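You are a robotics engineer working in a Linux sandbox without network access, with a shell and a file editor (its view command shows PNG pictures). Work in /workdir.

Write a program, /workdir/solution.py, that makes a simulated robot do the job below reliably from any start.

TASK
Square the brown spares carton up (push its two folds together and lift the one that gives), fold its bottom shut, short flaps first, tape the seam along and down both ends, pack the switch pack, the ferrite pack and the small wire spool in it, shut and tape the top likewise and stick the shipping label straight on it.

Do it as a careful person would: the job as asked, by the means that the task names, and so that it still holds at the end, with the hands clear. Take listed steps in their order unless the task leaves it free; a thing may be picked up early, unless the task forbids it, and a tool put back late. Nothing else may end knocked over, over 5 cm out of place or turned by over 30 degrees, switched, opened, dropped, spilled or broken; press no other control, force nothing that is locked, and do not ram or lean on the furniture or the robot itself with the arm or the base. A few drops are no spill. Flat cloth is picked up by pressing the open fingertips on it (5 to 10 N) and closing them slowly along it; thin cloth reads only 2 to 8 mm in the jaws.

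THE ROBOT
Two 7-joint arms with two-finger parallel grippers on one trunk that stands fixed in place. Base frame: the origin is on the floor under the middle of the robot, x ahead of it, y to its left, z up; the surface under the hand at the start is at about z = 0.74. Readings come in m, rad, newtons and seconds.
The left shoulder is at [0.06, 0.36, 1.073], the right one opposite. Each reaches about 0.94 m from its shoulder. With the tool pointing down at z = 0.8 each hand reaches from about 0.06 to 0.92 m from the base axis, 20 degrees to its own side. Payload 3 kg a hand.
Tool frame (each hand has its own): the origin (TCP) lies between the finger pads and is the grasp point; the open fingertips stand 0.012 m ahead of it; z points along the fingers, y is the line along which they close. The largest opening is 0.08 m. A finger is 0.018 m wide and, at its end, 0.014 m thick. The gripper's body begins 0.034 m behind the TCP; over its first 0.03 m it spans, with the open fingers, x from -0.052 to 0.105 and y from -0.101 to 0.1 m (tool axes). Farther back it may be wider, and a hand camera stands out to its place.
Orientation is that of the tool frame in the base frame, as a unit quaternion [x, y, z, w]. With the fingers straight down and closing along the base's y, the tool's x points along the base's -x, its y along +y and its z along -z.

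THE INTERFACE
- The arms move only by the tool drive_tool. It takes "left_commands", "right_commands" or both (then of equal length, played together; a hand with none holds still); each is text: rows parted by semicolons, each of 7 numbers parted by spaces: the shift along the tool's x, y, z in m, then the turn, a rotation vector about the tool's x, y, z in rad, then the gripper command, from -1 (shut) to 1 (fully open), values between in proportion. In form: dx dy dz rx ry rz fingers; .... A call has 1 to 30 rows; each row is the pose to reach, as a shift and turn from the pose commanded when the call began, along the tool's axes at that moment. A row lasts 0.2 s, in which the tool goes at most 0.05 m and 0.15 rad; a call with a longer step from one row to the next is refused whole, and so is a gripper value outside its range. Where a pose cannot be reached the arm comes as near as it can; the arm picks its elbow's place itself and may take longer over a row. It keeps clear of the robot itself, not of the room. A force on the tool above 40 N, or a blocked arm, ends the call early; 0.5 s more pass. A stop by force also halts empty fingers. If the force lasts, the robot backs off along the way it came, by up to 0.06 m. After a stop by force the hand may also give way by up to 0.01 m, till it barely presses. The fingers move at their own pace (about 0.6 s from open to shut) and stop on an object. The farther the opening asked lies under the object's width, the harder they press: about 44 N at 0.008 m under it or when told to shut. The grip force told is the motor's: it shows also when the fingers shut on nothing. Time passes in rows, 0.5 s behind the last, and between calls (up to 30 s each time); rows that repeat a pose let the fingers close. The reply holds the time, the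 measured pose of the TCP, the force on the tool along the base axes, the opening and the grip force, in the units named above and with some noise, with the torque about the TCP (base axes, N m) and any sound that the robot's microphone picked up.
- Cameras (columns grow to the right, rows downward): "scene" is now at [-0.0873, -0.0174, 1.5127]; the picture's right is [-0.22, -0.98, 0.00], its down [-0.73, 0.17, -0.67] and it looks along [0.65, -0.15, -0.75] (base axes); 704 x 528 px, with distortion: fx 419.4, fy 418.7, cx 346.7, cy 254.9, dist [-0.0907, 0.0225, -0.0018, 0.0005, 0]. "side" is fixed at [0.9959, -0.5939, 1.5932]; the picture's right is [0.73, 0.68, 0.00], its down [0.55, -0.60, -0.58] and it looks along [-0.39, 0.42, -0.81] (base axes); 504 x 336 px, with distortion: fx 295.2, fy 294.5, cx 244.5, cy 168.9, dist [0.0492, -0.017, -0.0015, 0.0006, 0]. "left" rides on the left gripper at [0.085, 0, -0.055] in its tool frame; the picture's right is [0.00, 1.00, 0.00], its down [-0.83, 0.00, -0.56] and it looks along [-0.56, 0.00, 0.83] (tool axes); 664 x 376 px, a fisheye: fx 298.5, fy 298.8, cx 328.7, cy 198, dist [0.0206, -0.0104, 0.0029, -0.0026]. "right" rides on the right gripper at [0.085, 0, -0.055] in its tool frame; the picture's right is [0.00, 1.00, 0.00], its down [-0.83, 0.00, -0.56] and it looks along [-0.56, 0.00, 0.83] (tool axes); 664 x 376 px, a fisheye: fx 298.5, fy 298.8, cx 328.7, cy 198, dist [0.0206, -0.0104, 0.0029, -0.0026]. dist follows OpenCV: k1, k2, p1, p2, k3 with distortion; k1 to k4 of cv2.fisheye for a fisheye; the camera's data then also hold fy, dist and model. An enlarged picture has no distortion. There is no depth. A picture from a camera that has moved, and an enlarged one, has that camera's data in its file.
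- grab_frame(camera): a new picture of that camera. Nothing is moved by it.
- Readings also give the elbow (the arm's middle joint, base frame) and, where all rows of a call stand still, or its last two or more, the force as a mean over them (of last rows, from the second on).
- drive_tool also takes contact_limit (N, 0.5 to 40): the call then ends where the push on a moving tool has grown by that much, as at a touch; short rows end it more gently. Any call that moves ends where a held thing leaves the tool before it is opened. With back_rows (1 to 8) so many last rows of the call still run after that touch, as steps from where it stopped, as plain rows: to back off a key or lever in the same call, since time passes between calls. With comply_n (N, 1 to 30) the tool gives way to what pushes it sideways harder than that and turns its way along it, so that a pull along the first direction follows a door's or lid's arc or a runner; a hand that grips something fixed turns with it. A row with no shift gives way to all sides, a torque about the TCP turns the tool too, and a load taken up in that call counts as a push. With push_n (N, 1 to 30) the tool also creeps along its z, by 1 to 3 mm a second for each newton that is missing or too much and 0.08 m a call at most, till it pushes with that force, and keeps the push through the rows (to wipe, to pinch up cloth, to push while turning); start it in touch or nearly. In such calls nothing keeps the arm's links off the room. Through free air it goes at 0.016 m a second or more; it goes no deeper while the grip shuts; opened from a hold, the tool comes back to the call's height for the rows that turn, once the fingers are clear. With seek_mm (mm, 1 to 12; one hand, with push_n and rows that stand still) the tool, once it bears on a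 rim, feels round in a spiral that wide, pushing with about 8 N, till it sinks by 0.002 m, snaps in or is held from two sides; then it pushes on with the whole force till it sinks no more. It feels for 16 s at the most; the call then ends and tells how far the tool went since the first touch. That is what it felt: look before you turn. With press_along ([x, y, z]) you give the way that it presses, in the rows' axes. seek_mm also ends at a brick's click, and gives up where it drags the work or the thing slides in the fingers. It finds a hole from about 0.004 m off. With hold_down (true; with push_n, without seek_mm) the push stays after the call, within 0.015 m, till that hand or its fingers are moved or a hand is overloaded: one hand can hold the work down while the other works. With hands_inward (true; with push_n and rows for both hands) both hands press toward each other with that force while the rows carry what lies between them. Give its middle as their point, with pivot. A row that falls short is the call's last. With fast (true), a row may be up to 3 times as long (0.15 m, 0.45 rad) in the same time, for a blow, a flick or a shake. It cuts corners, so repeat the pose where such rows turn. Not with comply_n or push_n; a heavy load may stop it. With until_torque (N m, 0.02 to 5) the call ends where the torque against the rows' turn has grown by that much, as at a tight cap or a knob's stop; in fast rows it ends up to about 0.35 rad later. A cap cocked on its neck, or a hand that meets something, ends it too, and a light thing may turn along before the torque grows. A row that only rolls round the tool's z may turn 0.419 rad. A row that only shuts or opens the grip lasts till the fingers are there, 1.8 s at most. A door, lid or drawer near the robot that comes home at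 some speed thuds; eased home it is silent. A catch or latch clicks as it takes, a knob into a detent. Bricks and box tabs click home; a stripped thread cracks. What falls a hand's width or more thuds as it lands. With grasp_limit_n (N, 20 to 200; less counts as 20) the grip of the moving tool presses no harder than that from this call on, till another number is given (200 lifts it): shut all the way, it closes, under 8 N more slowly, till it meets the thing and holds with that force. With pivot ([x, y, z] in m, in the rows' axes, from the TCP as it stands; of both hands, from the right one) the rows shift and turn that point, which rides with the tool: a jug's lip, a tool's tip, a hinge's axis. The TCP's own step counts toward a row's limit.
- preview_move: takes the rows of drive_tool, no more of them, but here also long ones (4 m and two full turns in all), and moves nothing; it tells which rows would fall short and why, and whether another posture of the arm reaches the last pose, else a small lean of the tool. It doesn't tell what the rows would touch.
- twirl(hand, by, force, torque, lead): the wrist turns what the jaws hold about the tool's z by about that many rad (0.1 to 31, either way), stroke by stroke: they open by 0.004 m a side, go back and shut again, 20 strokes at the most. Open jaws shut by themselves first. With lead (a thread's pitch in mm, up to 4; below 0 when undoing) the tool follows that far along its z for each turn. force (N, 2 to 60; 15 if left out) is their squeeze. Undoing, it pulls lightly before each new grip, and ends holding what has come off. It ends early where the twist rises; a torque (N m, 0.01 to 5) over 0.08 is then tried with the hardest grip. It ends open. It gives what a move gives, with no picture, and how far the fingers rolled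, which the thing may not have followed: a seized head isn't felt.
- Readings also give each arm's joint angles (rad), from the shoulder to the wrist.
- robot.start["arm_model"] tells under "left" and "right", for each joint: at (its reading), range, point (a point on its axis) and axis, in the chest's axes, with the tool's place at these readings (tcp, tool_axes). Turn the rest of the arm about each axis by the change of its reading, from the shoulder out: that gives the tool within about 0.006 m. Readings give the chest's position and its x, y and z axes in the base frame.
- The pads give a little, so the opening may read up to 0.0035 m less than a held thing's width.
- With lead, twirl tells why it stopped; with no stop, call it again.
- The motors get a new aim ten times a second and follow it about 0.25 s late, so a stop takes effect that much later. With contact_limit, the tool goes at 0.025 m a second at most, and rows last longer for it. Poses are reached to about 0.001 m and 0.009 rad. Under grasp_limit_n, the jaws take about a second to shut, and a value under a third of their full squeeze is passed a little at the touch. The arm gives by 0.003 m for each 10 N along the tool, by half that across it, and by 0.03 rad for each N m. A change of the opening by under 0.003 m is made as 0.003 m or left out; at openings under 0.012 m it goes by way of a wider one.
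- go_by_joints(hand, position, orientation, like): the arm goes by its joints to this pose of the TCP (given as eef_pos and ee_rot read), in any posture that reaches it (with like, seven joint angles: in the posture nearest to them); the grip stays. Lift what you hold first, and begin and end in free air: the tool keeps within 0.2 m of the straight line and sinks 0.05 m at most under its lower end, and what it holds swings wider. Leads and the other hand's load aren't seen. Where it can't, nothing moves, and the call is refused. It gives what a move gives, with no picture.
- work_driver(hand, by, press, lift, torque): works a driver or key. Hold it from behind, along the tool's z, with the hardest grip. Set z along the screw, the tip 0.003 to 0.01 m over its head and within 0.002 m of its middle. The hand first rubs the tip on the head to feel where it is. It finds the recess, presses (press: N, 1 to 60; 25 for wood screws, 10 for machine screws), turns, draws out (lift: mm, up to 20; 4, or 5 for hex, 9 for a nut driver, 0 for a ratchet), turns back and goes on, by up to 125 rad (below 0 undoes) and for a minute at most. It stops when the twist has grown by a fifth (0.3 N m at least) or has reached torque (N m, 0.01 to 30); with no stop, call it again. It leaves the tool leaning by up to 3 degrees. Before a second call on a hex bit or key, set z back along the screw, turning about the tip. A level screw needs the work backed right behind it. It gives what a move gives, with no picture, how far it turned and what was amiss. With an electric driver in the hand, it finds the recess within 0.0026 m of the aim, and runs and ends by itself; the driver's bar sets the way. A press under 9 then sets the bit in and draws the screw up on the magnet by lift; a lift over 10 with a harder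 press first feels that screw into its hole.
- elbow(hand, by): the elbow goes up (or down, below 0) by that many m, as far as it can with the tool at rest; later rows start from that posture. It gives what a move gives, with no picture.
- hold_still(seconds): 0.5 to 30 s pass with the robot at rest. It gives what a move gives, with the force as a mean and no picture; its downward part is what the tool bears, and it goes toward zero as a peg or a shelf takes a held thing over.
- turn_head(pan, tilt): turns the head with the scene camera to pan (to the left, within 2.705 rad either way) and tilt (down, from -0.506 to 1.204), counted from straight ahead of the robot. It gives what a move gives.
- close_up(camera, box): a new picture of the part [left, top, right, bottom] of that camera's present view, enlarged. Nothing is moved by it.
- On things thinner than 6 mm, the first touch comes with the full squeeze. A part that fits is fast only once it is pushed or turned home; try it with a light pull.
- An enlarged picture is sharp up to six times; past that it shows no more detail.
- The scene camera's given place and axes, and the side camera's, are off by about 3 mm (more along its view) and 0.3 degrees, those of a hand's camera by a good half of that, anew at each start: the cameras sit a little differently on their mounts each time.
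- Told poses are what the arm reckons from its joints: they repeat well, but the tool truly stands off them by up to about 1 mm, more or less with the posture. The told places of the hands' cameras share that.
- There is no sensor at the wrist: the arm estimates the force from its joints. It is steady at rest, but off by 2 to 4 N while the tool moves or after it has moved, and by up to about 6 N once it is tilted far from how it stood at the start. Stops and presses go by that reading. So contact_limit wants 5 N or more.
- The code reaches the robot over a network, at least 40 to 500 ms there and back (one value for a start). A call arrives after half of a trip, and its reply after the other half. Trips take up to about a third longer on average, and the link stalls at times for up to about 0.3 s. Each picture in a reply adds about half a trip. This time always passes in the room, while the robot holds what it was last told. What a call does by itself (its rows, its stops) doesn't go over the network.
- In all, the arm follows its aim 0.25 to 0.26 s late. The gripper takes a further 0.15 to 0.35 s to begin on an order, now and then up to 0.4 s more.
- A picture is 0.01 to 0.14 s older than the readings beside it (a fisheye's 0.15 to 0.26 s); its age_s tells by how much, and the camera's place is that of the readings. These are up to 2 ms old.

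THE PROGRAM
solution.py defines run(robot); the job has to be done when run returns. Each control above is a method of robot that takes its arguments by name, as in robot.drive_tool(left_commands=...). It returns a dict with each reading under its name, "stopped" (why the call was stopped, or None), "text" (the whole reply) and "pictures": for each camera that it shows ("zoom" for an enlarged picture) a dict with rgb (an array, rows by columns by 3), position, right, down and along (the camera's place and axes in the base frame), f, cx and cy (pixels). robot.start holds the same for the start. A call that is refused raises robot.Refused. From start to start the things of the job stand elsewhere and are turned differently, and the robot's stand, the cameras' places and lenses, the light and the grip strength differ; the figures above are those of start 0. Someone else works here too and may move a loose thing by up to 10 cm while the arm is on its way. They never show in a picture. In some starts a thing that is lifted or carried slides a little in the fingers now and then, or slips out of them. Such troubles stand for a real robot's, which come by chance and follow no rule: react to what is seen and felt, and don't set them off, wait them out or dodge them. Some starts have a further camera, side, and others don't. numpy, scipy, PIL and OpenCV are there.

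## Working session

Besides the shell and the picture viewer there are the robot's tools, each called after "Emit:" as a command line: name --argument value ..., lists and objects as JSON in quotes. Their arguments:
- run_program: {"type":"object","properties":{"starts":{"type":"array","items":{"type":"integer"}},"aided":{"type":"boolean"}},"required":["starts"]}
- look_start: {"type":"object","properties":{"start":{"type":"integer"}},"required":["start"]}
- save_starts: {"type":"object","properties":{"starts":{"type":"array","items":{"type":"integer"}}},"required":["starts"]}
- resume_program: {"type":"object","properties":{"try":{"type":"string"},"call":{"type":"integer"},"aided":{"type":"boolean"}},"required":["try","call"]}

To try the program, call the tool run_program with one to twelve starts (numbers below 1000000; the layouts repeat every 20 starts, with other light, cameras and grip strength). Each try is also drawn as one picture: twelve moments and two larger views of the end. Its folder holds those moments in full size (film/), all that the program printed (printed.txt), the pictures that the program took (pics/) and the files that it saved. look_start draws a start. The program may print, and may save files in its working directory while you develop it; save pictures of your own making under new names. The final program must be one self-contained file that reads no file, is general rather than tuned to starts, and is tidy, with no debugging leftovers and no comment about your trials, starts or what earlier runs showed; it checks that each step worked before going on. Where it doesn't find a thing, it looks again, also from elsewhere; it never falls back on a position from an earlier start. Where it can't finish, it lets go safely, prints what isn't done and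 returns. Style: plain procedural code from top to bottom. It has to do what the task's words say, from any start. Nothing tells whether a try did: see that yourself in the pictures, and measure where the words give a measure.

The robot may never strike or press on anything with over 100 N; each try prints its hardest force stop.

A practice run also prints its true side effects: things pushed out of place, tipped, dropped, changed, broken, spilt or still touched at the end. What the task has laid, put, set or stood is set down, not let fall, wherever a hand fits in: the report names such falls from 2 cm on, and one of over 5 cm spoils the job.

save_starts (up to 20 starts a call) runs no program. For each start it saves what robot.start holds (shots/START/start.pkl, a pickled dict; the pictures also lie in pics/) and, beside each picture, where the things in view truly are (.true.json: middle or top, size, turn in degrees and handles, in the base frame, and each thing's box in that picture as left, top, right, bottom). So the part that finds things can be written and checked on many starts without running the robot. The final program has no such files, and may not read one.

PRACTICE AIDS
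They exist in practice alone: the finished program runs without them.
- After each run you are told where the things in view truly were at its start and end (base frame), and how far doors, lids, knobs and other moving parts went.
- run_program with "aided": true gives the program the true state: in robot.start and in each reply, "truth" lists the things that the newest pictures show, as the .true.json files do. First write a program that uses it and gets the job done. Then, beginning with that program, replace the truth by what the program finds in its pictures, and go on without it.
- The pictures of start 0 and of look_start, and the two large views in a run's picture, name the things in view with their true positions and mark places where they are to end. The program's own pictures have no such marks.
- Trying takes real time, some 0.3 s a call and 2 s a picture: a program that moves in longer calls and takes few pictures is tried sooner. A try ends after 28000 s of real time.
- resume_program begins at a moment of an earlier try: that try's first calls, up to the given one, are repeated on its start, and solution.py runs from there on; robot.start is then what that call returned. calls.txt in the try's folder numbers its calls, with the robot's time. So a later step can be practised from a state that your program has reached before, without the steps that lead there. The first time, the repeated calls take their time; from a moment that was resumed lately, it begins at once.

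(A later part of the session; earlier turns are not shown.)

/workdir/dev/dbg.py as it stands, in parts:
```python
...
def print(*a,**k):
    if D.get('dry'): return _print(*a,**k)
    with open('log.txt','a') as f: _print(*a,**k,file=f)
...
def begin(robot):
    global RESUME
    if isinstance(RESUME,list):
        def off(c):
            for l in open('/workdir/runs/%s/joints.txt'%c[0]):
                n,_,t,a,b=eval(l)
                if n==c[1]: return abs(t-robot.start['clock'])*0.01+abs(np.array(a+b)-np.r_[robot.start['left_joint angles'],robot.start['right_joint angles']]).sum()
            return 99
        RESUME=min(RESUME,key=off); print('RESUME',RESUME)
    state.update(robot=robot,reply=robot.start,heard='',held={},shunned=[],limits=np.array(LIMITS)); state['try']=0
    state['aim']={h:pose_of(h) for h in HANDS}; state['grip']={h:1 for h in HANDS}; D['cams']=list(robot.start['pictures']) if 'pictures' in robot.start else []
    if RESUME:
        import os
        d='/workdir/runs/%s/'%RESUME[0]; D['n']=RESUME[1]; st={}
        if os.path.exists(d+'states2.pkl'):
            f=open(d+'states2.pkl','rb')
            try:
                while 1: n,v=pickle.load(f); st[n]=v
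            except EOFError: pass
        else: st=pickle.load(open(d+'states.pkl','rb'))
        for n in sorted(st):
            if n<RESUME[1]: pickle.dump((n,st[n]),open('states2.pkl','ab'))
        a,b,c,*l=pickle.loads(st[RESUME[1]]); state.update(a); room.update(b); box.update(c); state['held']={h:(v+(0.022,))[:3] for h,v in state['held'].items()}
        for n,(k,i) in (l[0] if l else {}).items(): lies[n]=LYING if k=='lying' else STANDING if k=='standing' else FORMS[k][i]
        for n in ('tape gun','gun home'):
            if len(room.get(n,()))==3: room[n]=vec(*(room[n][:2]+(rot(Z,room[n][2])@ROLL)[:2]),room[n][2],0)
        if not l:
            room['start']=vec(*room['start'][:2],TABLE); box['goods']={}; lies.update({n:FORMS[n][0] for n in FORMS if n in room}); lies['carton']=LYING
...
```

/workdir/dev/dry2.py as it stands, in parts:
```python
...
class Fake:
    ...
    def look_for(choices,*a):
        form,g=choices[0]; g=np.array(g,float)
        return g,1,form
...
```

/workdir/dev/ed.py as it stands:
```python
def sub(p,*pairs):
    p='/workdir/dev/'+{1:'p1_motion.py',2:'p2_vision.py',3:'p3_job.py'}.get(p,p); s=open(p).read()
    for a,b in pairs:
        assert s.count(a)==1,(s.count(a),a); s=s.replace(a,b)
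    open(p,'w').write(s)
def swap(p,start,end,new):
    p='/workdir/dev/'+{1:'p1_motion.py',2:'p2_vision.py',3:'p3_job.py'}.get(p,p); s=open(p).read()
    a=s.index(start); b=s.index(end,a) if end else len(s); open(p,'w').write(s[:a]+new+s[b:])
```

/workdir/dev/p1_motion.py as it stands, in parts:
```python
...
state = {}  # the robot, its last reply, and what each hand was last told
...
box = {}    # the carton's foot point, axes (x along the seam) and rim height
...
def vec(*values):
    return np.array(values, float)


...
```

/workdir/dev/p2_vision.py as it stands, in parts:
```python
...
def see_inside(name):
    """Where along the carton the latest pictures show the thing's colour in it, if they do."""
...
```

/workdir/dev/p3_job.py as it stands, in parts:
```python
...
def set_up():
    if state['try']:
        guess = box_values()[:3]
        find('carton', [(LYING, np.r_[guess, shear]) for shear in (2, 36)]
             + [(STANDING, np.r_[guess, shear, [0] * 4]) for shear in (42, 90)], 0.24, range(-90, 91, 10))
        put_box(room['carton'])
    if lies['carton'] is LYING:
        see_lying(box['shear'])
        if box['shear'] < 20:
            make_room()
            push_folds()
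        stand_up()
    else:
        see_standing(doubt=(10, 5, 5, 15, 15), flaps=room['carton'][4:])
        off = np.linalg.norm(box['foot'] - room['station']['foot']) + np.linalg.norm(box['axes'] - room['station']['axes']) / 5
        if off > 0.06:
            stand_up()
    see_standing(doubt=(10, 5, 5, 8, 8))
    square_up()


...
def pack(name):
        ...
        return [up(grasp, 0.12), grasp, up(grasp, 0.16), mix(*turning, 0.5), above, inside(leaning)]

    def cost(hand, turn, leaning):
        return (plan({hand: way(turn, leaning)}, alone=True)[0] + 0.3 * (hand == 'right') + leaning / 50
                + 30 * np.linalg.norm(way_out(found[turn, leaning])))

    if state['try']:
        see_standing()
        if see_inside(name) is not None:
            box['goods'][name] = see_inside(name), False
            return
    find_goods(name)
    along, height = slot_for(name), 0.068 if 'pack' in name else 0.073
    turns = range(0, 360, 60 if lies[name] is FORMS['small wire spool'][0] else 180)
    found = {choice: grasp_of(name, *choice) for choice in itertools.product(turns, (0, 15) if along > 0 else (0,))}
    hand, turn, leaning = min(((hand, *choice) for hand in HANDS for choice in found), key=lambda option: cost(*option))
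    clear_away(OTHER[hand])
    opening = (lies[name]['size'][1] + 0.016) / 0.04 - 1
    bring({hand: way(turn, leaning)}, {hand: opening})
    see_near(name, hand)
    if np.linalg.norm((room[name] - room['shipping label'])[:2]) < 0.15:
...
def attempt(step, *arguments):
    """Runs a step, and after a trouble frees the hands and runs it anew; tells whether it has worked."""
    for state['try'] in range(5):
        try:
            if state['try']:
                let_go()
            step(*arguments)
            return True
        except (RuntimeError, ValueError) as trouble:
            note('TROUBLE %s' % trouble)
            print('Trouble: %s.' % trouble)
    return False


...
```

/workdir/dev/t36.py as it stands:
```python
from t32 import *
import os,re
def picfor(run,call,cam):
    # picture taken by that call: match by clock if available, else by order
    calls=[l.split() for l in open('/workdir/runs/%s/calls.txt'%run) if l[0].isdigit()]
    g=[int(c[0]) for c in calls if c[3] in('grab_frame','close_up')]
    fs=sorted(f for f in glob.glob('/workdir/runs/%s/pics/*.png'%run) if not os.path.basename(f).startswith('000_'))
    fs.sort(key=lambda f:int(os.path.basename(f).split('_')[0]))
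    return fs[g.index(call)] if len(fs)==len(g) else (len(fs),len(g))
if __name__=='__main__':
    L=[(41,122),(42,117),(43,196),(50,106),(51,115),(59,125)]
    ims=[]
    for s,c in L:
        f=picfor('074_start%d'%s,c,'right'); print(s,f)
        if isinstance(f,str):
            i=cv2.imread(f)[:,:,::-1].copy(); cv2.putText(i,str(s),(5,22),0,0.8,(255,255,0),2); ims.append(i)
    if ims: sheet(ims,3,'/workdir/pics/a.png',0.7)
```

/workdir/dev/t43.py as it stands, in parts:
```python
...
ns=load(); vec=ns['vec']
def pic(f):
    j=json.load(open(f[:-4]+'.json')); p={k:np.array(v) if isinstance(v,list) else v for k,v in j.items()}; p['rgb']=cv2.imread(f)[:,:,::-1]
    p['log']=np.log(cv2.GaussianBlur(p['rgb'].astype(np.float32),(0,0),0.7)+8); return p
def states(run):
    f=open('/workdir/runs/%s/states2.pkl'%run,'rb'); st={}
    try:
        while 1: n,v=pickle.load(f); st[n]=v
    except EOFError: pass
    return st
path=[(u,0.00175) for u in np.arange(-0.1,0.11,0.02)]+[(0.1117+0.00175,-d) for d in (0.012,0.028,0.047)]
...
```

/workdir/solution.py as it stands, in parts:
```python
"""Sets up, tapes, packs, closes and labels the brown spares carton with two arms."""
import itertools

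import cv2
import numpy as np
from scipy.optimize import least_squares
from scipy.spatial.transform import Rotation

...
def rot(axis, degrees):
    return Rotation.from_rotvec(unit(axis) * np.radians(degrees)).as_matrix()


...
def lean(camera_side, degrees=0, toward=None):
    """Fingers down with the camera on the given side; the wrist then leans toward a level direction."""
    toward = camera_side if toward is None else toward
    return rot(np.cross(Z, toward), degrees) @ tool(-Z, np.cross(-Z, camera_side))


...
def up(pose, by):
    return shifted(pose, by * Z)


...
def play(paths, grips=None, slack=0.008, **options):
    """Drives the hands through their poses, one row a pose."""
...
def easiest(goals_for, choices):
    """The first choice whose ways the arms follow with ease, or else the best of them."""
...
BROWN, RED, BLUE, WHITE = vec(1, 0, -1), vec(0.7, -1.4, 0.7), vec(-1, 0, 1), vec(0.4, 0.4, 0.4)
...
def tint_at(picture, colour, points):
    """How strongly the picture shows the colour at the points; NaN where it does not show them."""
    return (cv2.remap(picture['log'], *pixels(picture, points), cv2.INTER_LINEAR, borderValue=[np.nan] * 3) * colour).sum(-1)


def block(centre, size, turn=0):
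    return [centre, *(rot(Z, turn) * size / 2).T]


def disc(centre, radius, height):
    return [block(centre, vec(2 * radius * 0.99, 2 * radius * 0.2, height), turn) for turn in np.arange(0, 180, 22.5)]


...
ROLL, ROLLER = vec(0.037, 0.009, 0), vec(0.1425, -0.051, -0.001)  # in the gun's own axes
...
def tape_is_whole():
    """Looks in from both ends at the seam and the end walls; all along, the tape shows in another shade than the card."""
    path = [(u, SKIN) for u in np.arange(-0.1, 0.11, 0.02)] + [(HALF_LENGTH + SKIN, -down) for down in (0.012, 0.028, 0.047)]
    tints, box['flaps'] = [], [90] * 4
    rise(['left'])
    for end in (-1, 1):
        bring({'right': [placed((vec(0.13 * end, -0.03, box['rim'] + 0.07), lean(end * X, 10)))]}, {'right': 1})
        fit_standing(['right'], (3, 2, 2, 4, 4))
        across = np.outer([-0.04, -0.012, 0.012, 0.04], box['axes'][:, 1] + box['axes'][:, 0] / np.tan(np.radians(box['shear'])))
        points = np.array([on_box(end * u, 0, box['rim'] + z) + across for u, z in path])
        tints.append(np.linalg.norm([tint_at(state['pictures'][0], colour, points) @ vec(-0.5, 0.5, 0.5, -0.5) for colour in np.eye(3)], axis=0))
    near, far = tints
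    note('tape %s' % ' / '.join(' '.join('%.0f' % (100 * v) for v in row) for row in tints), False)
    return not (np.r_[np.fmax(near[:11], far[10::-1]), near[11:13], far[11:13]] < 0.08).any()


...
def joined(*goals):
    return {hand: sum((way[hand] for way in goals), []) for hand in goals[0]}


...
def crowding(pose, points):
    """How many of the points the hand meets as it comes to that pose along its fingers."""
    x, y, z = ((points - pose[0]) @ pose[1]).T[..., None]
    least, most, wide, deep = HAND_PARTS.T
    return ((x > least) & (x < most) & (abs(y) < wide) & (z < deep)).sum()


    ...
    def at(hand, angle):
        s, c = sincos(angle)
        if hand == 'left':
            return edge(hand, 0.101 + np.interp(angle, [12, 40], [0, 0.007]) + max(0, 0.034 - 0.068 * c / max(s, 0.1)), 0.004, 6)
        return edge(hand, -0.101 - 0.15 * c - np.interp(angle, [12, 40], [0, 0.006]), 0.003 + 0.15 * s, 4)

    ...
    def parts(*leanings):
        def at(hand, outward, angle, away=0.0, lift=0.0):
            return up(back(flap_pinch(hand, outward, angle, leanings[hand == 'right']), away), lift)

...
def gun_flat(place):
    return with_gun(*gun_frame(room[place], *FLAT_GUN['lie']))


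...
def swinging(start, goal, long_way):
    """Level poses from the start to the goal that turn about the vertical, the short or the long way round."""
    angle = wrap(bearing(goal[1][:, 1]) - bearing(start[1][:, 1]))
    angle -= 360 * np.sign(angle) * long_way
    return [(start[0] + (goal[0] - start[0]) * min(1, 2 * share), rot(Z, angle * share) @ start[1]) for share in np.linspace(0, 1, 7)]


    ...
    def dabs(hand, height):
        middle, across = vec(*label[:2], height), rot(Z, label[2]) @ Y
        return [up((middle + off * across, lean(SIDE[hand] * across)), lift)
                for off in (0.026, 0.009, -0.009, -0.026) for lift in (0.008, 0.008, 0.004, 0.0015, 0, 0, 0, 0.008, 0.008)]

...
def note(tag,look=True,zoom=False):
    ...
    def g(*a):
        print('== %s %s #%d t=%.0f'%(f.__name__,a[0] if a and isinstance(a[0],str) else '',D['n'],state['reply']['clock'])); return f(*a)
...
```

View /workdir/runs/088_start128/film.png

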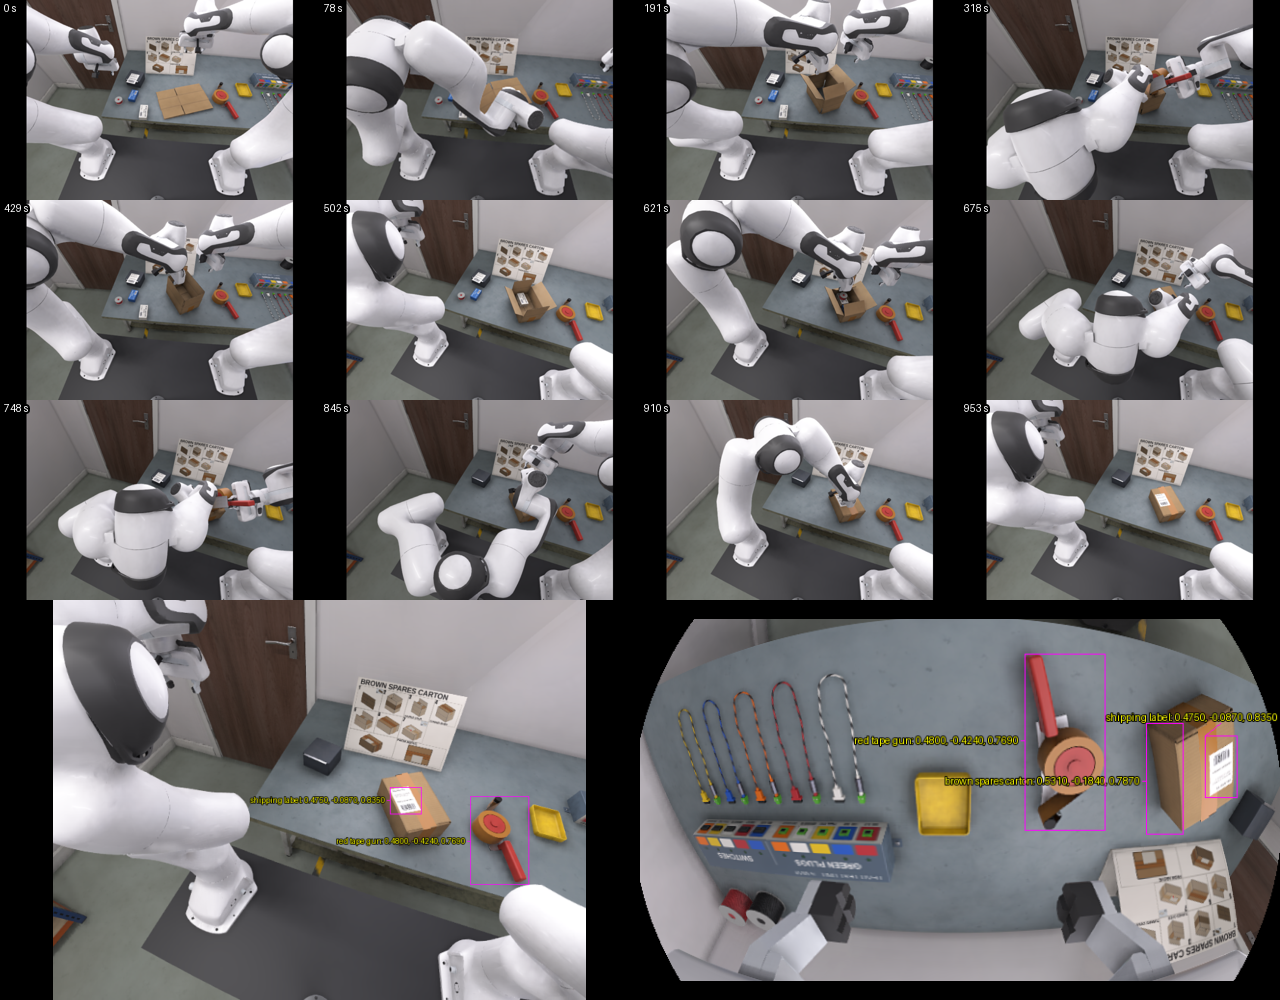

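```bash
cd /workdir; python3 - <<'EOF'
import glob,re,numpy as np
for d in sorted(glob.glob('runs/088_*')):
    out=[]
    for l in open(d+'/log.txt'):
        m=re.match(r'  #\d+ tape (.*) / (.*)',l)
        if m:
            a,b=[np.array([float(v) for v in g.split()]) for g in m.groups()]
            out.append('%d|%d %d %d|%d %d %d'%(np.nanmin(np.fmax(a[:11],b[10::-1])),*np.nan_to_num(a[11:],nan=-1),*np.nan_to_num(b[11:],nan=-1)))
    print(d[-3:],'   '.join(out))
EOF
cat > /tmp/e.py <<'EOF'
import sys,re; sys.path.insert(0,'dev')
from ed import *
sub(3,('''    for state['try'] in range(5):
        try:
''','''    for number in range(5):
        state['again'] = number > 0
        try:
'''),("except (RuntimeError, ValueError) as trouble:","except Exception as trouble:"),
('''        if see_inside(name) is not None:
            box['goods'][name] = see_inside(name), False
            return
''','''        if see_inside(name) is not None:
            box['goods'][name] = see_inside(name), False
            print('The %s lies in the carton, but may have fallen in instead of being set down.' % name)
            return
'''))
for f in ('p3_job.py','dbg.py'):
    s=open('dev/'+f).read().replace("state['try']=0","state['again']=False").replace("state['try']","state['again']"); open('dev/'+f,'w').write(s)
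EOF
python3 /tmp/e.py; cat > mkfinal.sh <<'EOF'
#!/bin/bash
cd /workdir; cat dev/p1_motion.py dev/p2_vision.py dev/p3_job.py | grep -v -E '^\s*(note|trace)\(' > solution.py
python3 -c "import ast;ast.parse(open('solution.py').read())"
EOF
chmod +x mkfinal.sh; ./mkfinal.sh; wc solution.py; python3 -m pyflakes solution.py 2>&1 | head; awk 'length>130{print NR": "length}' solution.py | tr '\n' ' '; grep -n -E "note|trace|D\[|truth" solution.py; python3 - <<'EOF'
import ast,collections
src=open('/workdir/solution.py').read(); t=ast.parse(src)
loads=collections.Counter(n.id for n in ast.walk(t) if isinstance(n,ast.Name) and isinstance(n.ctx,ast.Load))
import builtins
defined={n.name for n in ast.walk(t) if isinstance(n,ast.FunctionDef)}|{n.id for n in ast.walk(t) if isinstance(n,ast.Name) and isinstance(n.ctx,ast.Store)}|{a.arg for n in ast.walk(t) if isinstance(n,ast.arguments) for a in n.args+n.kwonlyargs+[x for x in (n.vararg,n.kwarg) if x]}
print('unused',[d for d in defined if not loads[d]]); print('undefined',[l for l in loads if l not in defined and not hasattr(builtins,l)])
for f in t.body:
    if isinstance(f,ast.FunctionDef):
        L={n.id for n in ast.walk(f) if isinstance(n,ast.Name) and isinstance(n.ctx,ast.Load)}
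        S={n.id for n in ast.walk(f) if isinstance(n,ast.Name) and isinstance(n.ctx,ast.Store)}|{a.arg for n in ast.walk(f) if isinstance(n,ast.arguments) for a in n.args}
        if S-L-{'_'}: print(f.name,S-L-{'_'})
EOF
```

```text
122 19|72 72 73|66 60 63   14|77 71 72|54 55 58
123 24|68 64 60|50 48 52   17|64 62 59|47 42 48
125 14|69 63 66|55 56 58   14|60 56 56|58 56 60
126 29|71 66 66|67 65 65   19|66 65 65|65 62 68
128 26|65 60 58|73 73 71   29|61 58 60|63 62 58
129 26|52 58 52|64 69 63   21|69 61 67|60 58 59
131 18|65 61 59|61 60 57   21|70 66 68|57 51 52
132 14|69 66 67|54 53 53   13|64 59 60|55 50 55
134 11|74 63 66|55 53 53   13|67 61 63|52 48 56
136 22|66 52 59|63 64 63   26|59 55 63|58 55 63
137 21|73 62 68|60 57 60   19|67 62 65|63 61 59
139 26|68 60 69|58 60 60   18|72 58 67|62 59 54
 1581  9827 76384 solution.py
python3.13: No module named pyflakes
538: 133 593: 131 660: 142 731: 145 738: 134 744: 136 767: 143 951: 135 1042: 133 1166: 134 1171: 150 1360: 143 unused ['_', 'run']
undefined ['np', 'itertools', 'Rotation', 'refusal', 'cv2']
```

```bash
cd /workdir/dev; cat > t53.py <<'EOF'
from t43 import *
rows=[]
for d in sorted(glob.glob('/workdir/runs/08[578]_*')):
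    run=os.path.basename(d); L=open(d+'/log.txt').read().split('\n'); st=states(run); new=run[:3]=='088'
    for i,l in enumerate(L):
        if re.match(r'  #\d+ tape [-0-9n]',l):
            sees=[int(re.match(r'  see#(\d+)',x).group(1)) for x in L[:i] if x.startswith('  see#')][-2:]; out=[]
            for end,c in zip((-1,1),sees):
                box=pickle.loads(st[c+1] if c+1 in st else st[c])[2]; p=pic(picfor(run,c-(not new),0)); A=box['axes']
                def diff(vs):
                    across=np.outer(vs,A[:,1]+A[:,0]/np.tan(np.radians(box['shear'])))
                    P=np.array([box['foot']+A@vec(end*u,0,box['rim']+z)+across for u,z in path])
                    return np.linalg.norm([ns['tint_at'](p,c,P)@vec(-.5,.5,.5,-.5) for c in np.eye(3)],axis=0)
                out.append((diff([-.04,-.012,.012,.04]),diff([-.06,-.04,.04,.06]) if box['rim']>0 else 0))
            (a,na),(b,nb)=out; m=np.fmax(a[:11],b[10::-1]); n=np.fmax(na[:11],nb[10::-1])
            rows.append((np.nanmin(m),run[:3]+run[9:],' '.join('%2.0f'%(100*v) for v in m),' null',' '.join('%.0f'%(100*v) for v in n)))
rows.sort(); print(len(rows))
for r in rows[:16]: print(*r[1:])
EOF
OMP_NUM_THREADS=1 python3 t53.py
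```

```text
74
088134 29 11 13 15 14 17 18 20 26 31 41  null 5 2 3 8 53 69 58 33 2 1 2
088134 17 21 16 13 15 15 14 14 14 17 30  null 3 3 3 46 59 71 67 2 2 3 5
088132 23 26 27 25 23 21 18 16 15 14 13  null 3 2 2 80 79 63 96 64 4 3 1
08599 46 28 13 13 16 19 23 26 25 23 24  null 5 2 2 4 75 81 75 6 7 3 5
087119 46 28 15 13 16 18 19 24 21 19 19  null 3 2 1 49 84 82 59 7 8 1 2
087110 30 29 24 21 30 36 32 26 21 19 13  null 4 2 8 72 82 99 71 5 6 5 1
087115 15 16 16 19 19 19 19 15 13 14 15  null 2 4 4 34 68 92 92 2 2 2 2
088132 29 30 30 30 25 23 22 18 14 17 20  null 2 3 1 12 67 71 22 56 4 4 3
087113 15 15 18 19 22 24 24 17 14 15 18  null 2 3 2 1 68 45 72 6 2 6 2
087115 16 25 29 32 30 28 21 18 14 15 20  null 3 4 1 7 50 87 74 4 2 2 2
088122 23 31 31 27 33 33 34 28 20 18 14  null 3 3 5 31 71 105 71 4 6 6 4
088125 67 35 33 26 21 20 17 16 14 16 31  null 9 1 4 67 74 75 78 94 8 1 5
088125 38 35 31 30 25 21 19 19 17 14 55  null 21 1 2 80 69 87 81 83 5 1 1
08590 30 27 22 19 25 27 29 24 20 15 17  null 3 1 4 2 28 4 39 2 2 5 2
08593 19 18 15 15 19 20 23 23 23 29 33  null 2 4 7 88 76 96 63 24 4 1 2
087104 31 22 18 18 21 23 25 24 15 16 17  null 1 2 5 2 24 85 68 3 2 3 22
```

```bash
cd /workdir; for n in 538 593 660 731 738 744 767 951 1042 1166 1171 1360; do sed -n ${n}p solution.py; done
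```

```text
    red = [block(vec(-0.0875, -0.017, 0), vec(0.131, *size)) for size in ((0.022, 0.024), (0.012, 0.034))] + disc(ROLL, 0.036, 0.049)
            score = score + np.nan_to_num(np.interp(inner - outer, [-0.1, 0.3, 1.3, 1.7], [-0.1, 0.3, 0.3, 0.1]), nan=0.05).mean(1)
        values, match, form = look_for(choices, vec(0.02, 0.02, 10, 8, 8, 8, 8, 8), ['scene', hand] if view else ['scene'], span, turns, 0.88)
        tints.append(np.linalg.norm([tint_at(state['pictures'][0], colour, points) @ vec(-0.5, 0.5, 0.5, -0.5) for colour in np.eye(3)], axis=0))
    colour, level, least = {'switch pack': (BLUE, -0.3, 60), 'ferrite pack': (BLUE, 0.3, 40), 'small wire spool': (RED, 0.3, 4)}[name]
        shown |= (tint_at(picture, colour, grid @ box['axes'].T + box['foot']) > level) & (abs(at_rim[..., :2]) < (0.104, 0.07)).all(-1)
HAND_PARTS = np.array([(-0.017, 0.017, 0.058, 0.016), (-0.028, 0.028, 0.108, -0.032), (-0.06, 0.118, 0.03, -0.046), (-0.06, 0.06, 0.06, -0.1)])
    coming, bending, easing, leaving = parts(*easiest(lambda *c: joined(*parts(*c)), [(30, 15), (15, 15), (15, 30), (0, 30), (30, 0)]))
    around = [placed((vec(0.04, -0.17, box['rim'] + 0.12), lean(-Y, 35))), at('right', right, 0.03, 0.02), at('right', right, 0.015)]
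    return [(start[0] + (goal[0] - start[0]) * min(1, 2 * share), rot(Z, angle * share) @ start[1]) for share in np.linspace(0, 1, 7)]
        return {'right': [gun_flat('tape gun')] + swinging(*(up(gun_flat(place), box['top'] + 0.04) for place in ('tape gun', 'gun home')), long_way)}
    return min(((point, lean(rot(Z, own + turn) @ X, leaning) @ rot(X, tip)) for tip in (0, 12, -12)), key=lambda pose: crowding(pose, points))
```

```bash
cd /workdir; cat > /tmp/e.py <<'EOF'
import sys,re; sys.path.insert(0,'dev')
from ed import *
sub(1,("from scipy.optimize import least_squares\n",""),
('''"""Sets up, tapes, packs, closes and labels the brown spares carton with two arms."""''',
'''"""Sets up, tapes, packs, closes and labels the brown spares carton with two arms.

A pose is a pair of a point and a matrix of axes, both in the base frame. Lengths are in metres, and angles
other than those of the joints in degrees. The steps of the job are listed at the end of the file.
"""'''))
sub(2,("    red = [block(vec(-0.0875, -0.017, 0), vec(0.131, *size)) for size in ((0.022, 0.024), (0.012, 0.034))] + disc(ROLL, 0.036, 0.049)\n",
"    red = [block(vec(-0.0875, -0.017, 0), vec(0.131, *size)) for size in ((0.022, 0.024), (0.012, 0.034))]\n    red += disc(ROLL, 0.036, 0.049)\n"),
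("            score = score + np.nan_to_num(np.interp(inner - outer, [-0.1, 0.3, 1.3, 1.7], [-0.1, 0.3, 0.3, 0.1]), nan=0.05).mean(1)\n",
"            worth = np.interp(inner - outer, [-0.1, 0.3, 1.3, 1.7], [-0.1, 0.3, 0.3, 0.1])\n            score = score + np.nan_to_num(worth, nan=0.05).mean(1)\n"),
("        values, match, form = look_for(choices, vec(0.02, 0.02, 10, 8, 8, 8, 8, 8), ['scene', hand] if view else ['scene'], span, turns, 0.88)\n",
"        cameras = ['scene', hand] if view else ['scene']\n        values, match, form = look_for(choices, vec(0.02, 0.02, 10, 8, 8, 8, 8, 8), cameras, span, turns, 0.88)\n"),
("        tints.append(np.linalg.norm([tint_at(state['pictures'][0], colour, points) @ vec(-0.5, 0.5, 0.5, -0.5) for colour in np.eye(3)], axis=0))\n",
"        shades = [tint_at(state['pictures'][0], colour, points) @ vec(-0.5, 0.5, 0.5, -0.5) for colour in np.eye(3)]\n        tints.append(np.linalg.norm(shades, axis=0))\n"),
("far[11:13]] < 0.08)","far[11:13]] < 0.065)"),
("'ferrite pack': (BLUE, 0.3, 40), 'small wire spool': (RED, 0.3, 4)}[name]","'ferrite pack': (BLUE, 0.3, 40),\n                            'small wire spool': (RED, 0.3, 4)}[name]"),
("        shown |= (tint_at(picture, colour, grid @ box['axes'].T + box['foot']) > level) & (abs(at_rim[..., :2]) < (0.104, 0.07)).all(-1)\n",
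"        in_view = (abs(at_rim[..., :2]) < (0.104, 0.07)).all(-1)\n        shown |= in_view & (tint_at(picture, colour, grid @ box['axes'].T + box['foot']) > level)\n"))
sub(3,("(-0.028, 0.028, 0.108, -0.032), (-0.06, 0.118","(-0.028, 0.028, 0.108, -0.032),\n                       (-0.06, 0.118"),
("    coming, bending, easing, leaving = parts(*easiest(lambda *c: joined(*parts(*c)), [(30, 15), (15, 15), (15, 30), (0, 30), (30, 0)]))\n",
"    choice = easiest(lambda *leanings: joined(*parts(*leanings)), [(30, 15), (15, 15), (15, 30), (0, 30), (30, 0)])\n    coming, bending, easing, leaving = parts(*choice)\n"),
("lean(-Y, 35))), at('right', right, 0.03, 0.02), at","lean(-Y, 35))),\n              at('right', right, 0.03, 0.02), at"),
("rot(Z, angle * share) @ start[1]) for share","rot(Z, angle * share) @ start[1])\n            for share"),
("        return {'right': [gun_flat('tape gun')] + swinging(*(up(gun_flat(place), box['top'] + 0.04) for place in ('tape gun', 'gun home')), long_way)}\n",
"        start, goal = (up(gun_flat(place), box['top'] + 0.04) for place in ('tape gun', 'gun home'))\n        return {'right': [gun_flat('tape gun')] + swinging(start, goal, long_way)}\n"),
("    return min(((point, lean(rot(Z, own + turn) @ X, leaning) @ rot(X, tip)) for tip in (0, 12, -12)), key=lambda pose: crowding(pose, points))\n",
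"    poses = [(point, lean(rot(Z, own + turn) @ X, leaning) @ rot(X, tip)) for tip in (0, 12, -12)]\n    return min(poses, key=lambda pose: crowding(pose, points))\n"))
EOF
python3 /tmp/e.py; ./mkfinal.sh; cd dev; OMP_NUM_THREADS=1 python3 dry2.py 3 12 | tail -4; cd ..; tail -62 solution.py; mkdir -p dev/old/v089; cp dev/p?_*.py solution.py dev/old/v089/
```

```text
3 [0.474, -0.203] t=894 turn_over=2.9* jumps 28 
     turn_over/b:l5=0.072 turn_over:l5=0.044 see_stand/b:l5=0.057
12 [0.669, -0.155] t=826  jumps 19 
     
    first = dabs(hand, height)[0]
    clear_away(OTHER[hand])
    bring({hand: [up(first, 0.03), first]}, {hand: -1})
    move(hand, up(first, -0.005), step=0.008)
    play({hand: [aim(hand)] * 10}, push_n=6)
    height = aim(hand)[0][2] - 0.0015
    for opening in (-1, -0.125, 0.75):
        move(hand, dabs(hand, height)[0], grip=opening, step=0.008)
        play({hand: dabs(hand, height)[:18]})
        play({hand: dabs(hand, height)[18:]})
    label = see_stuck_label()
    check(label is not None and abs(wrap(label[2] - bearing(box['axes'][:, 0]), 180)) < 8, 'the label is not straight')


# ---------------------------------------------------------------- the job

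def let_go():
    """Lays down what the hands still hold, frees them and takes them out of the way."""
    call('hold_still', seconds=1)
    state['aim'] = {hand: pose_of(hand) for hand in HANDS}
    for hand in ('right', 'left'):
        name, source, width = state['held'].get(hand, (None, None, 0))
        if name and reading(hand, 'width') > 0.75 * width:
            if name == 'tape gun':
                put_gun_back()
                continue
            move(hand, aloft(aim(hand)), aloft(source), up(source, 0.03), step=0.03, slack=0.1)
            move(hand, source, contact_limit=8)
        release(hand, min(1, (reading(hand, 'width') + 0.016) / 0.04 - 1))
        move(hand, up(back(aim(hand), 0.05), 0.01), step=0.015, slack=0.1)
    box['top'] = max(box['top'], (box['rim'] + FLAP) * (box['top'] > 0.05))
    clear_away(*HANDS)


def attempt(step, *arguments):
    """Runs a step, and after a trouble frees the hands and runs it anew; tells whether it has worked."""
    for number in range(5):
        state['again'] = number > 0
        try:
            if state['again']:
                let_go()
            step(*arguments)
            return True
        except Exception as trouble:
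            print('Trouble: %s.' % trouble)
    return False


STEPS = [('finding the carton and the tape gun', survey), ('squaring the carton up', set_up),
         ('shutting and taping the bottom', shut), ('turning the carton over', turn_over),
         *[('packing the ' + name, pack, name) for name in GOODS],
         ('shutting and taping the top', shut), ('sticking the label on', stick_label)]


def run(robot):
    state.update(robot=robot, reply=robot.start, heard='', held={}, shunned=[], grip=dict.fromkeys(HANDS, 1))
    state.update(aim={hand: pose_of(hand) for hand in HANDS}, limits=np.array(robot.start['arm_model']['left']['range']))
    for number, (_, *step) in enumerate(STEPS):
        if not attempt(*step):
            print('Not done: %s.' % '; '.join(what for what, *_ in STEPS[number:]))
            break
    attempt(let_go)
```

```bash
cd /workdir; cat > /tmp/e.py <<'EOF'
import sys,re; sys.path.insert(0,'dev')
from ed import *
sub(3,("""        play({hand: dabs(hand, height)[:18]})
        note('smoothed')
        play({hand: dabs(hand, height)[18:]})
""","""        play({hand: dabs(hand, height)})
"""))
EOF
python3 /tmp/e.py; ./mkfinal.sh; cp dev/p?_*.py solution.py dev/old/v089/; md5sum solution.py
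```

```text
b955fa182727e27a7f2d6097477daa71  solution.py
```

Emit:
run_program --starts '[140,141,143,144,146,147,150,153,155,158,159,148]'

```text
start 140: the program ran to its end; ended at 990 s after 399 calls; force stops 0; side effects: none; picture: runs/089_start140/film.png
truly, at the start (base frame, m): brown spares carton middle [0.625, -0.314, 0.742], turned -85.0 degrees; switch pack middle [0.493, -0.01, 0.757], turned -102.0 degrees; brown spares carton inside top [0.585, -0.317, 0.818], turned -85.0 degrees; ferrite pack middle [0.602, -0.035, 0.756], turned -157.0 degrees; small wire spool middle [0.588, 0.104, 0.756], turned 76.0 degrees; shipping label middle [0.716, 0.101, 0.815], turned -89.0 degrees; brown spares carton back bottom flap middle [0.554, -0.47, 0.751], turned to 0.0 degrees (shut 90.0, open 0.0); label feeder middle [0.749, 0.102, 0.777], turned -89.0 degrees; brown spares carton front bottom flap middle [0.541, -0.321, 0.742], turned to 0.0 degrees (shut 90.0, open 0.0); brown spares carton left bottom flap middle [0.542, -0.285, 0.748], turned to 0.0 degrees (shut 90.0, open 0.0); brown spares carton back wall middle [0.637, -0.463, 0.751], turned to 178.0 degrees (shut 90.0, open 0.0); brown spares carton right bottom flap middle [0.56, -0.505, 0.744], turned to -0.0 degrees (shut 90.0, open 0.0); brown spares carton left wall middle [0.622, -0.279, 0.748], turned to 2.0 degrees (shut 90.0, open 0.0); brown spares carton back top flap middle [0.721, -0.456, 0.751], turned to 0.0 degrees (shut 90.0, open 0.0); brown spares carton front top flap middle [0.708, -0.307, 0.742], turned to 0.0 degrees (shut 90.0, open 0.0); brown spares carton left top flap middle [0.701, -0.272, 0.748], turned to 0.0 degrees (shut 90.0, open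 0.0)
truly, at the end (base frame, m): brown spares carton middle [0.592, -0.345, 0.787], turned -168.0 degrees; switch pack middle [0.624, -0.258, 0.764], turned -168.0 degrees; brown spares carton inside top [0.576, -0.27, 0.748], turned -168.0 degrees; ferrite pack middle [0.525, -0.286, 0.763], turned 12.0 degrees; small wire spool middle [0.625, -0.256, 0.797], turned 28.0 degrees; shipping label middle [0.564, -0.237, 0.835], turned -78.0 degrees
truly, parts that move: brown spares carton back bottom flap turns from 90 (shut) to 0 (open) degrees: 0 at the start, -102.9 to 90.3 on the way, 90 at the end; brown spares carton front bottom flap turns from 90 (shut) to 0 (open) degrees: 0 at the start, -103.4 to 90.3 on the way, 90 at the end; brown spares carton left bottom flap turns from 90 (shut) to 0 (open) degrees: 0 at the start, 0 to 90.1 on the way, 89.7 at the end; brown spares carton back wall turns from 90 (shut) to 0 (open) degrees: 178 at the start, 45 to 178 on the way, 92.5 at the end; brown spares carton right bottom flap turns from 90 (shut) to 0 (open) degrees: -0 at the start, -0 to 90.2 on the way, 89.7 at the end; brown spares carton left wall turns from 90 (shut) to 0 (open) degrees: 2 at the start, 2 to 135 on the way, 87.5 at the end; brown spares carton back top flap turns from 90 (shut) to 0 (open) degrees: 0 at the start, -103.7 to 90.3 on the way, 90.2 at the end; brown spares carton front top flap turns from 90 (shut) to 0 (open) degrees: 0 at the start, -105.4 to 90.3 on the way, 90.1 at the end

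start 141: the program ran to its end; ended at 856 s after 410 calls; force stops 0; side effects: none; picture: runs/089_start141/film.png
truly, at the start (base frame, m): brown spares carton middle [0.511, -0.291, 0.742], turned -93.0 degrees; switch pack middle [0.402, -0.052, 0.757], turned 120.0 degrees; brown spares carton inside top [0.472, -0.289, 0.818], turned -93.0 degrees; ferrite pack middle [0.552, -0.056, 0.756], turned 134.0 degrees; small wire spool middle [0.427, 0.105, 0.756], turned 120.0 degrees; shipping label middle [0.596, 0.088, 0.815], turned -87.0 degrees; label feeder middle [0.628, 0.09, 0.777], turned -87.0 degrees; brown spares carton back wall middle [0.503, -0.441, 0.751], turned to 178.0 degrees (shut 90.0, open 0.0); brown spares carton back bottom flap middle [0.419, -0.436, 0.751], turned to 0.0 degrees (shut 90.0, open 0.0); brown spares carton back top flap middle [0.586, -0.445, 0.751], turned to 0.0 degrees (shut 90.0, open 0.0); brown spares carton front bottom flap middle [0.427, -0.286, 0.742], turned to 0.0 degrees (shut 90.0, open 0.0); brown spares carton left wall middle [0.513, -0.256, 0.748], turned to 2.0 degrees (shut 90.0, open 0.0); brown spares carton left bottom flap middle [0.433, -0.252, 0.748], turned to 0.0 degrees (shut 90.0, open 0.0); brown spares carton front top flap middle [0.595, -0.296, 0.742], turned to 0.0 degrees (shut 90.0, open 0.0); red tape gun middle [0.536, -0.622, 0.769], turned 6.0 degrees; brown spares carton left top flap middle [0.593, -0.26, 0.748], turned to 0.0 degrees (shut 90.0, open 0.0)
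truly, at the end (base frame, m): brown spares carton middle [0.567, -0.334, 0.787], turned -158.0 degrees; switch pack middle [0.584, -0.244, 0.764], turned 22.0 degrees; brown spares carton inside top [0.538, -0.263, 0.748], turned -158.0 degrees; ferrite pack middle [0.486, -0.273, 0.763], turned 22.0 degrees; small wire spool middle [0.585, -0.244, 0.797], turned -39.0 degrees; shipping label middle [0.522, -0.229, 0.835], turned -69.0 degrees; red tape gun middle [0.535, -0.625, 0.769], turned 8.0 degrees
truly, parts that move: brown spares carton back wall turns from 90 (shut) to 0 (open) degrees: 178 at the start, 45 to 178 on the way, 91.7 at the end; brown spares carton back bottom flap turns from 90 (shut) to 0 (open) degrees: 0 at the start, -102.6 to 90.3 on the way, 90 at the end; brown spares carton back top flap turns from 90 (shut) to 0 (open) degrees: 0 at the start, -103.7 to 90.3 on the way, 90.2 at the end; brown spares carton front bottom flap turns from 90 (shut) to 0 (open) degrees: 0 at the start, -104.1 to 90.3 on the way, 90 at the end; brown spares carton left wall turns from 90 (shut) to 0 (open) degrees: 2 at the start, 2 to 135 on the way, 88.3 at the end; brown spares carton left bottom flap turns from 90 (shut) to 0 (open) degrees: 0 at the start, 0 to 90 on the way, 89.7 at the end; brown spares carton front top flap turns from 90 (shut) to 0 (open) degrees: 0 at the start, -106.2 to 90.3 on the way, 90.2 at the end; brown spares carton left top flap turns from 90 (shut) to 0 (open) degrees: 0 at the start, -2.1 to 93.1 on the way, 89.9 at the end

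start 143: the program ran to its end; ended at 1017 s after 409 calls; force stops 1, the hardest at 40 N; side effects: none; picture: runs/089_start143/film.png
truly, at the start (base frame, m): brown spares carton middle [0.474, -0.203, 0.742], turned -86.0 degrees; switch pack middle [0.352, -0.005, 0.757], turned -147.0 degrees; brown spares carton inside top [0.435, -0.206, 0.818], turned -86.0 degrees; ferrite pack middle [0.478, 0.002, 0.756], turned 39.0 degrees; small wire spool middle [0.45, 0.143, 0.756], turned 59.0 degrees; shipping label middle [0.589, 0.163, 0.815], turned -83.0 degrees; label feeder middle [0.622, 0.167, 0.777], turned -83.0 degrees; brown spares carton back wall middle [0.485, -0.353, 0.751], turned to 178.0 degrees (shut 90.0, open 0.0); brown spares carton left wall middle [0.471, -0.168, 0.748], turned to 2.0 degrees (shut 90.0, open 0.0); brown spares carton back bottom flap middle [0.402, -0.359, 0.751], turned to 0.0 degrees (shut 90.0, open 0.0); brown spares carton front bottom flap middle [0.39, -0.209, 0.742], turned to 0.0 degrees (shut 90.0, open 0.0); brown spares carton left bottom flap middle [0.392, -0.174, 0.748], turned to 0.0 degrees (shut 90.0, open 0.0); brown spares carton back top flap middle [0.569, -0.347, 0.751], turned to 0.0 degrees (shut 90.0, open 0.0); brown spares carton front top flap middle [0.558, -0.197, 0.742], turned to 0.0 degrees (shut 90.0, open 0.0); brown spares carton left top flap middle [0.551, -0.162, 0.748], turned to 0.0 degrees (shut 90.0, open 0.0); red tape gun middle [0.485, -0.597, 0.769], turned -16.0 degrees
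truly, at the end (base frame, m): brown spares carton middle [0.538, -0.329, 0.787], turned -154.0 degrees; switch pack middle [0.551, -0.237, 0.764], turned 25.0 degrees; brown spares carton inside top [0.504, -0.26, 0.748], turned -154.0 degrees; ferrite pack middle [0.453, -0.283, 0.763], turned 26.0 degrees; small wire spool middle [0.553, -0.238, 0.797], turned 144.0 degrees; shipping label middle [0.487, -0.23, 0.835], turned -64.0 degrees; red tape gun middle [0.485, -0.596, 0.769], turned -15.0 degrees; brown spares carton right top flap middle [0.434, -0.292, 0.829], turned to 89.9 degrees (shut 90.0, open 0.0)
truly, parts that move: brown spares carton back wall turns from 90 (shut) to 0 (open) degrees: 178 at the start, 45 to 178 on the way, 92.5 at the end; brown spares carton left wall turns from 90 (shut) to 0 (open) degrees: 2 at the start, 2 to 135 on the way, 87.5 at the end; brown spares carton back bottom flap turns from 90 (shut) to 0 (open) degrees: 0 at the start, -102.4 to 90.3 on the way, 90 at the end; brown spares carton front bottom flap turns from 90 (shut) to 0 (open) degrees: 0 at the start, -104.1 to 90.3 on the way, 90 at the end; brown spares carton left bottom flap turns from 90 (shut) to 0 (open) degrees: 0 at the start, 0 to 90.5 on the way, 89.7 at the end; brown spares carton back top flap turns from 90 (shut) to 0 (open) degrees: 0 at the start, -104.9 to 90.3 on the way, 90.2 at the end; brown spares carton front top flap turns from 90 (shut) to 0 (open) degrees: 0 at the start, -106.1 to 90.3 on the way, 90.2 at the end; brown spares carton left top flap turns from 90 (shut) to 0 (open) degrees: 0 at the start, -2 to 93.8 on the way, 89.9 at the end
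Trouble: a move ended early (stopped in row 17 (left hand): the force on the tool passed its limit at 40 N (the readings are from after the stop); the commanded pose is now the measured one).

start 144: the program ran to its end; ended at 841 s after 431 calls; force stops 0; side effects: none; picture: runs/089_start144/film.png
truly, at the start (base frame, m): brown spares carton middle [0.625, -0.135, 0.742], turned -91.0 degrees; switch pack middle [0.498, 0.115, 0.757], turned -157.0 degrees; brown spares carton inside top [0.585, -0.134, 0.818], turned -91.0 degrees; ferrite pack middle [0.624, 0.152, 0.756], turned -144.0 degrees; small wire spool middle [0.54, 0.255, 0.756], turned 81.0 degrees; shipping label middle [0.733, 0.263, 0.815], turned -88.0 degrees; brown spares carton left wall middle [0.625, -0.1, 0.748], turned to 2.0 degrees (shut 90.0, open 0.0); brown spares carton left top flap middle [0.705, -0.101, 0.748], turned to 0.0 degrees (shut 90.0, open 0.0); brown spares carton front top flap middle [0.708, -0.136, 0.742], turned to 0.0 degrees (shut 90.0, open 0.0); brown spares carton left bottom flap middle [0.545, -0.099, 0.748], turned to 0.0 degrees (shut 90.0, open 0.0); brown spares carton back wall middle [0.622, -0.285, 0.751], turned to 178.0 degrees (shut 90.0, open 0.0); brown spares carton front bottom flap middle [0.541, -0.134, 0.742], turned to 0.0 degrees (shut 90.0, open 0.0); brown spares carton back top flap middle [0.706, -0.286, 0.751], turned to 0.0 degrees (shut 90.0, open 0.0); brown spares carton back bottom flap middle [0.538, -0.284, 0.751], turned to 0.0 degrees (shut 90.0, open 0.0); brown spares carton right wall middle [0.622, -0.32, 0.744], turned to 2.0 degrees (shut 90.0, open 0.0); brown spares carton right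 top flap middle [0.702, -0.321, 0.744], turned to -0.0 degrees (shut 90.0, open 0.0)
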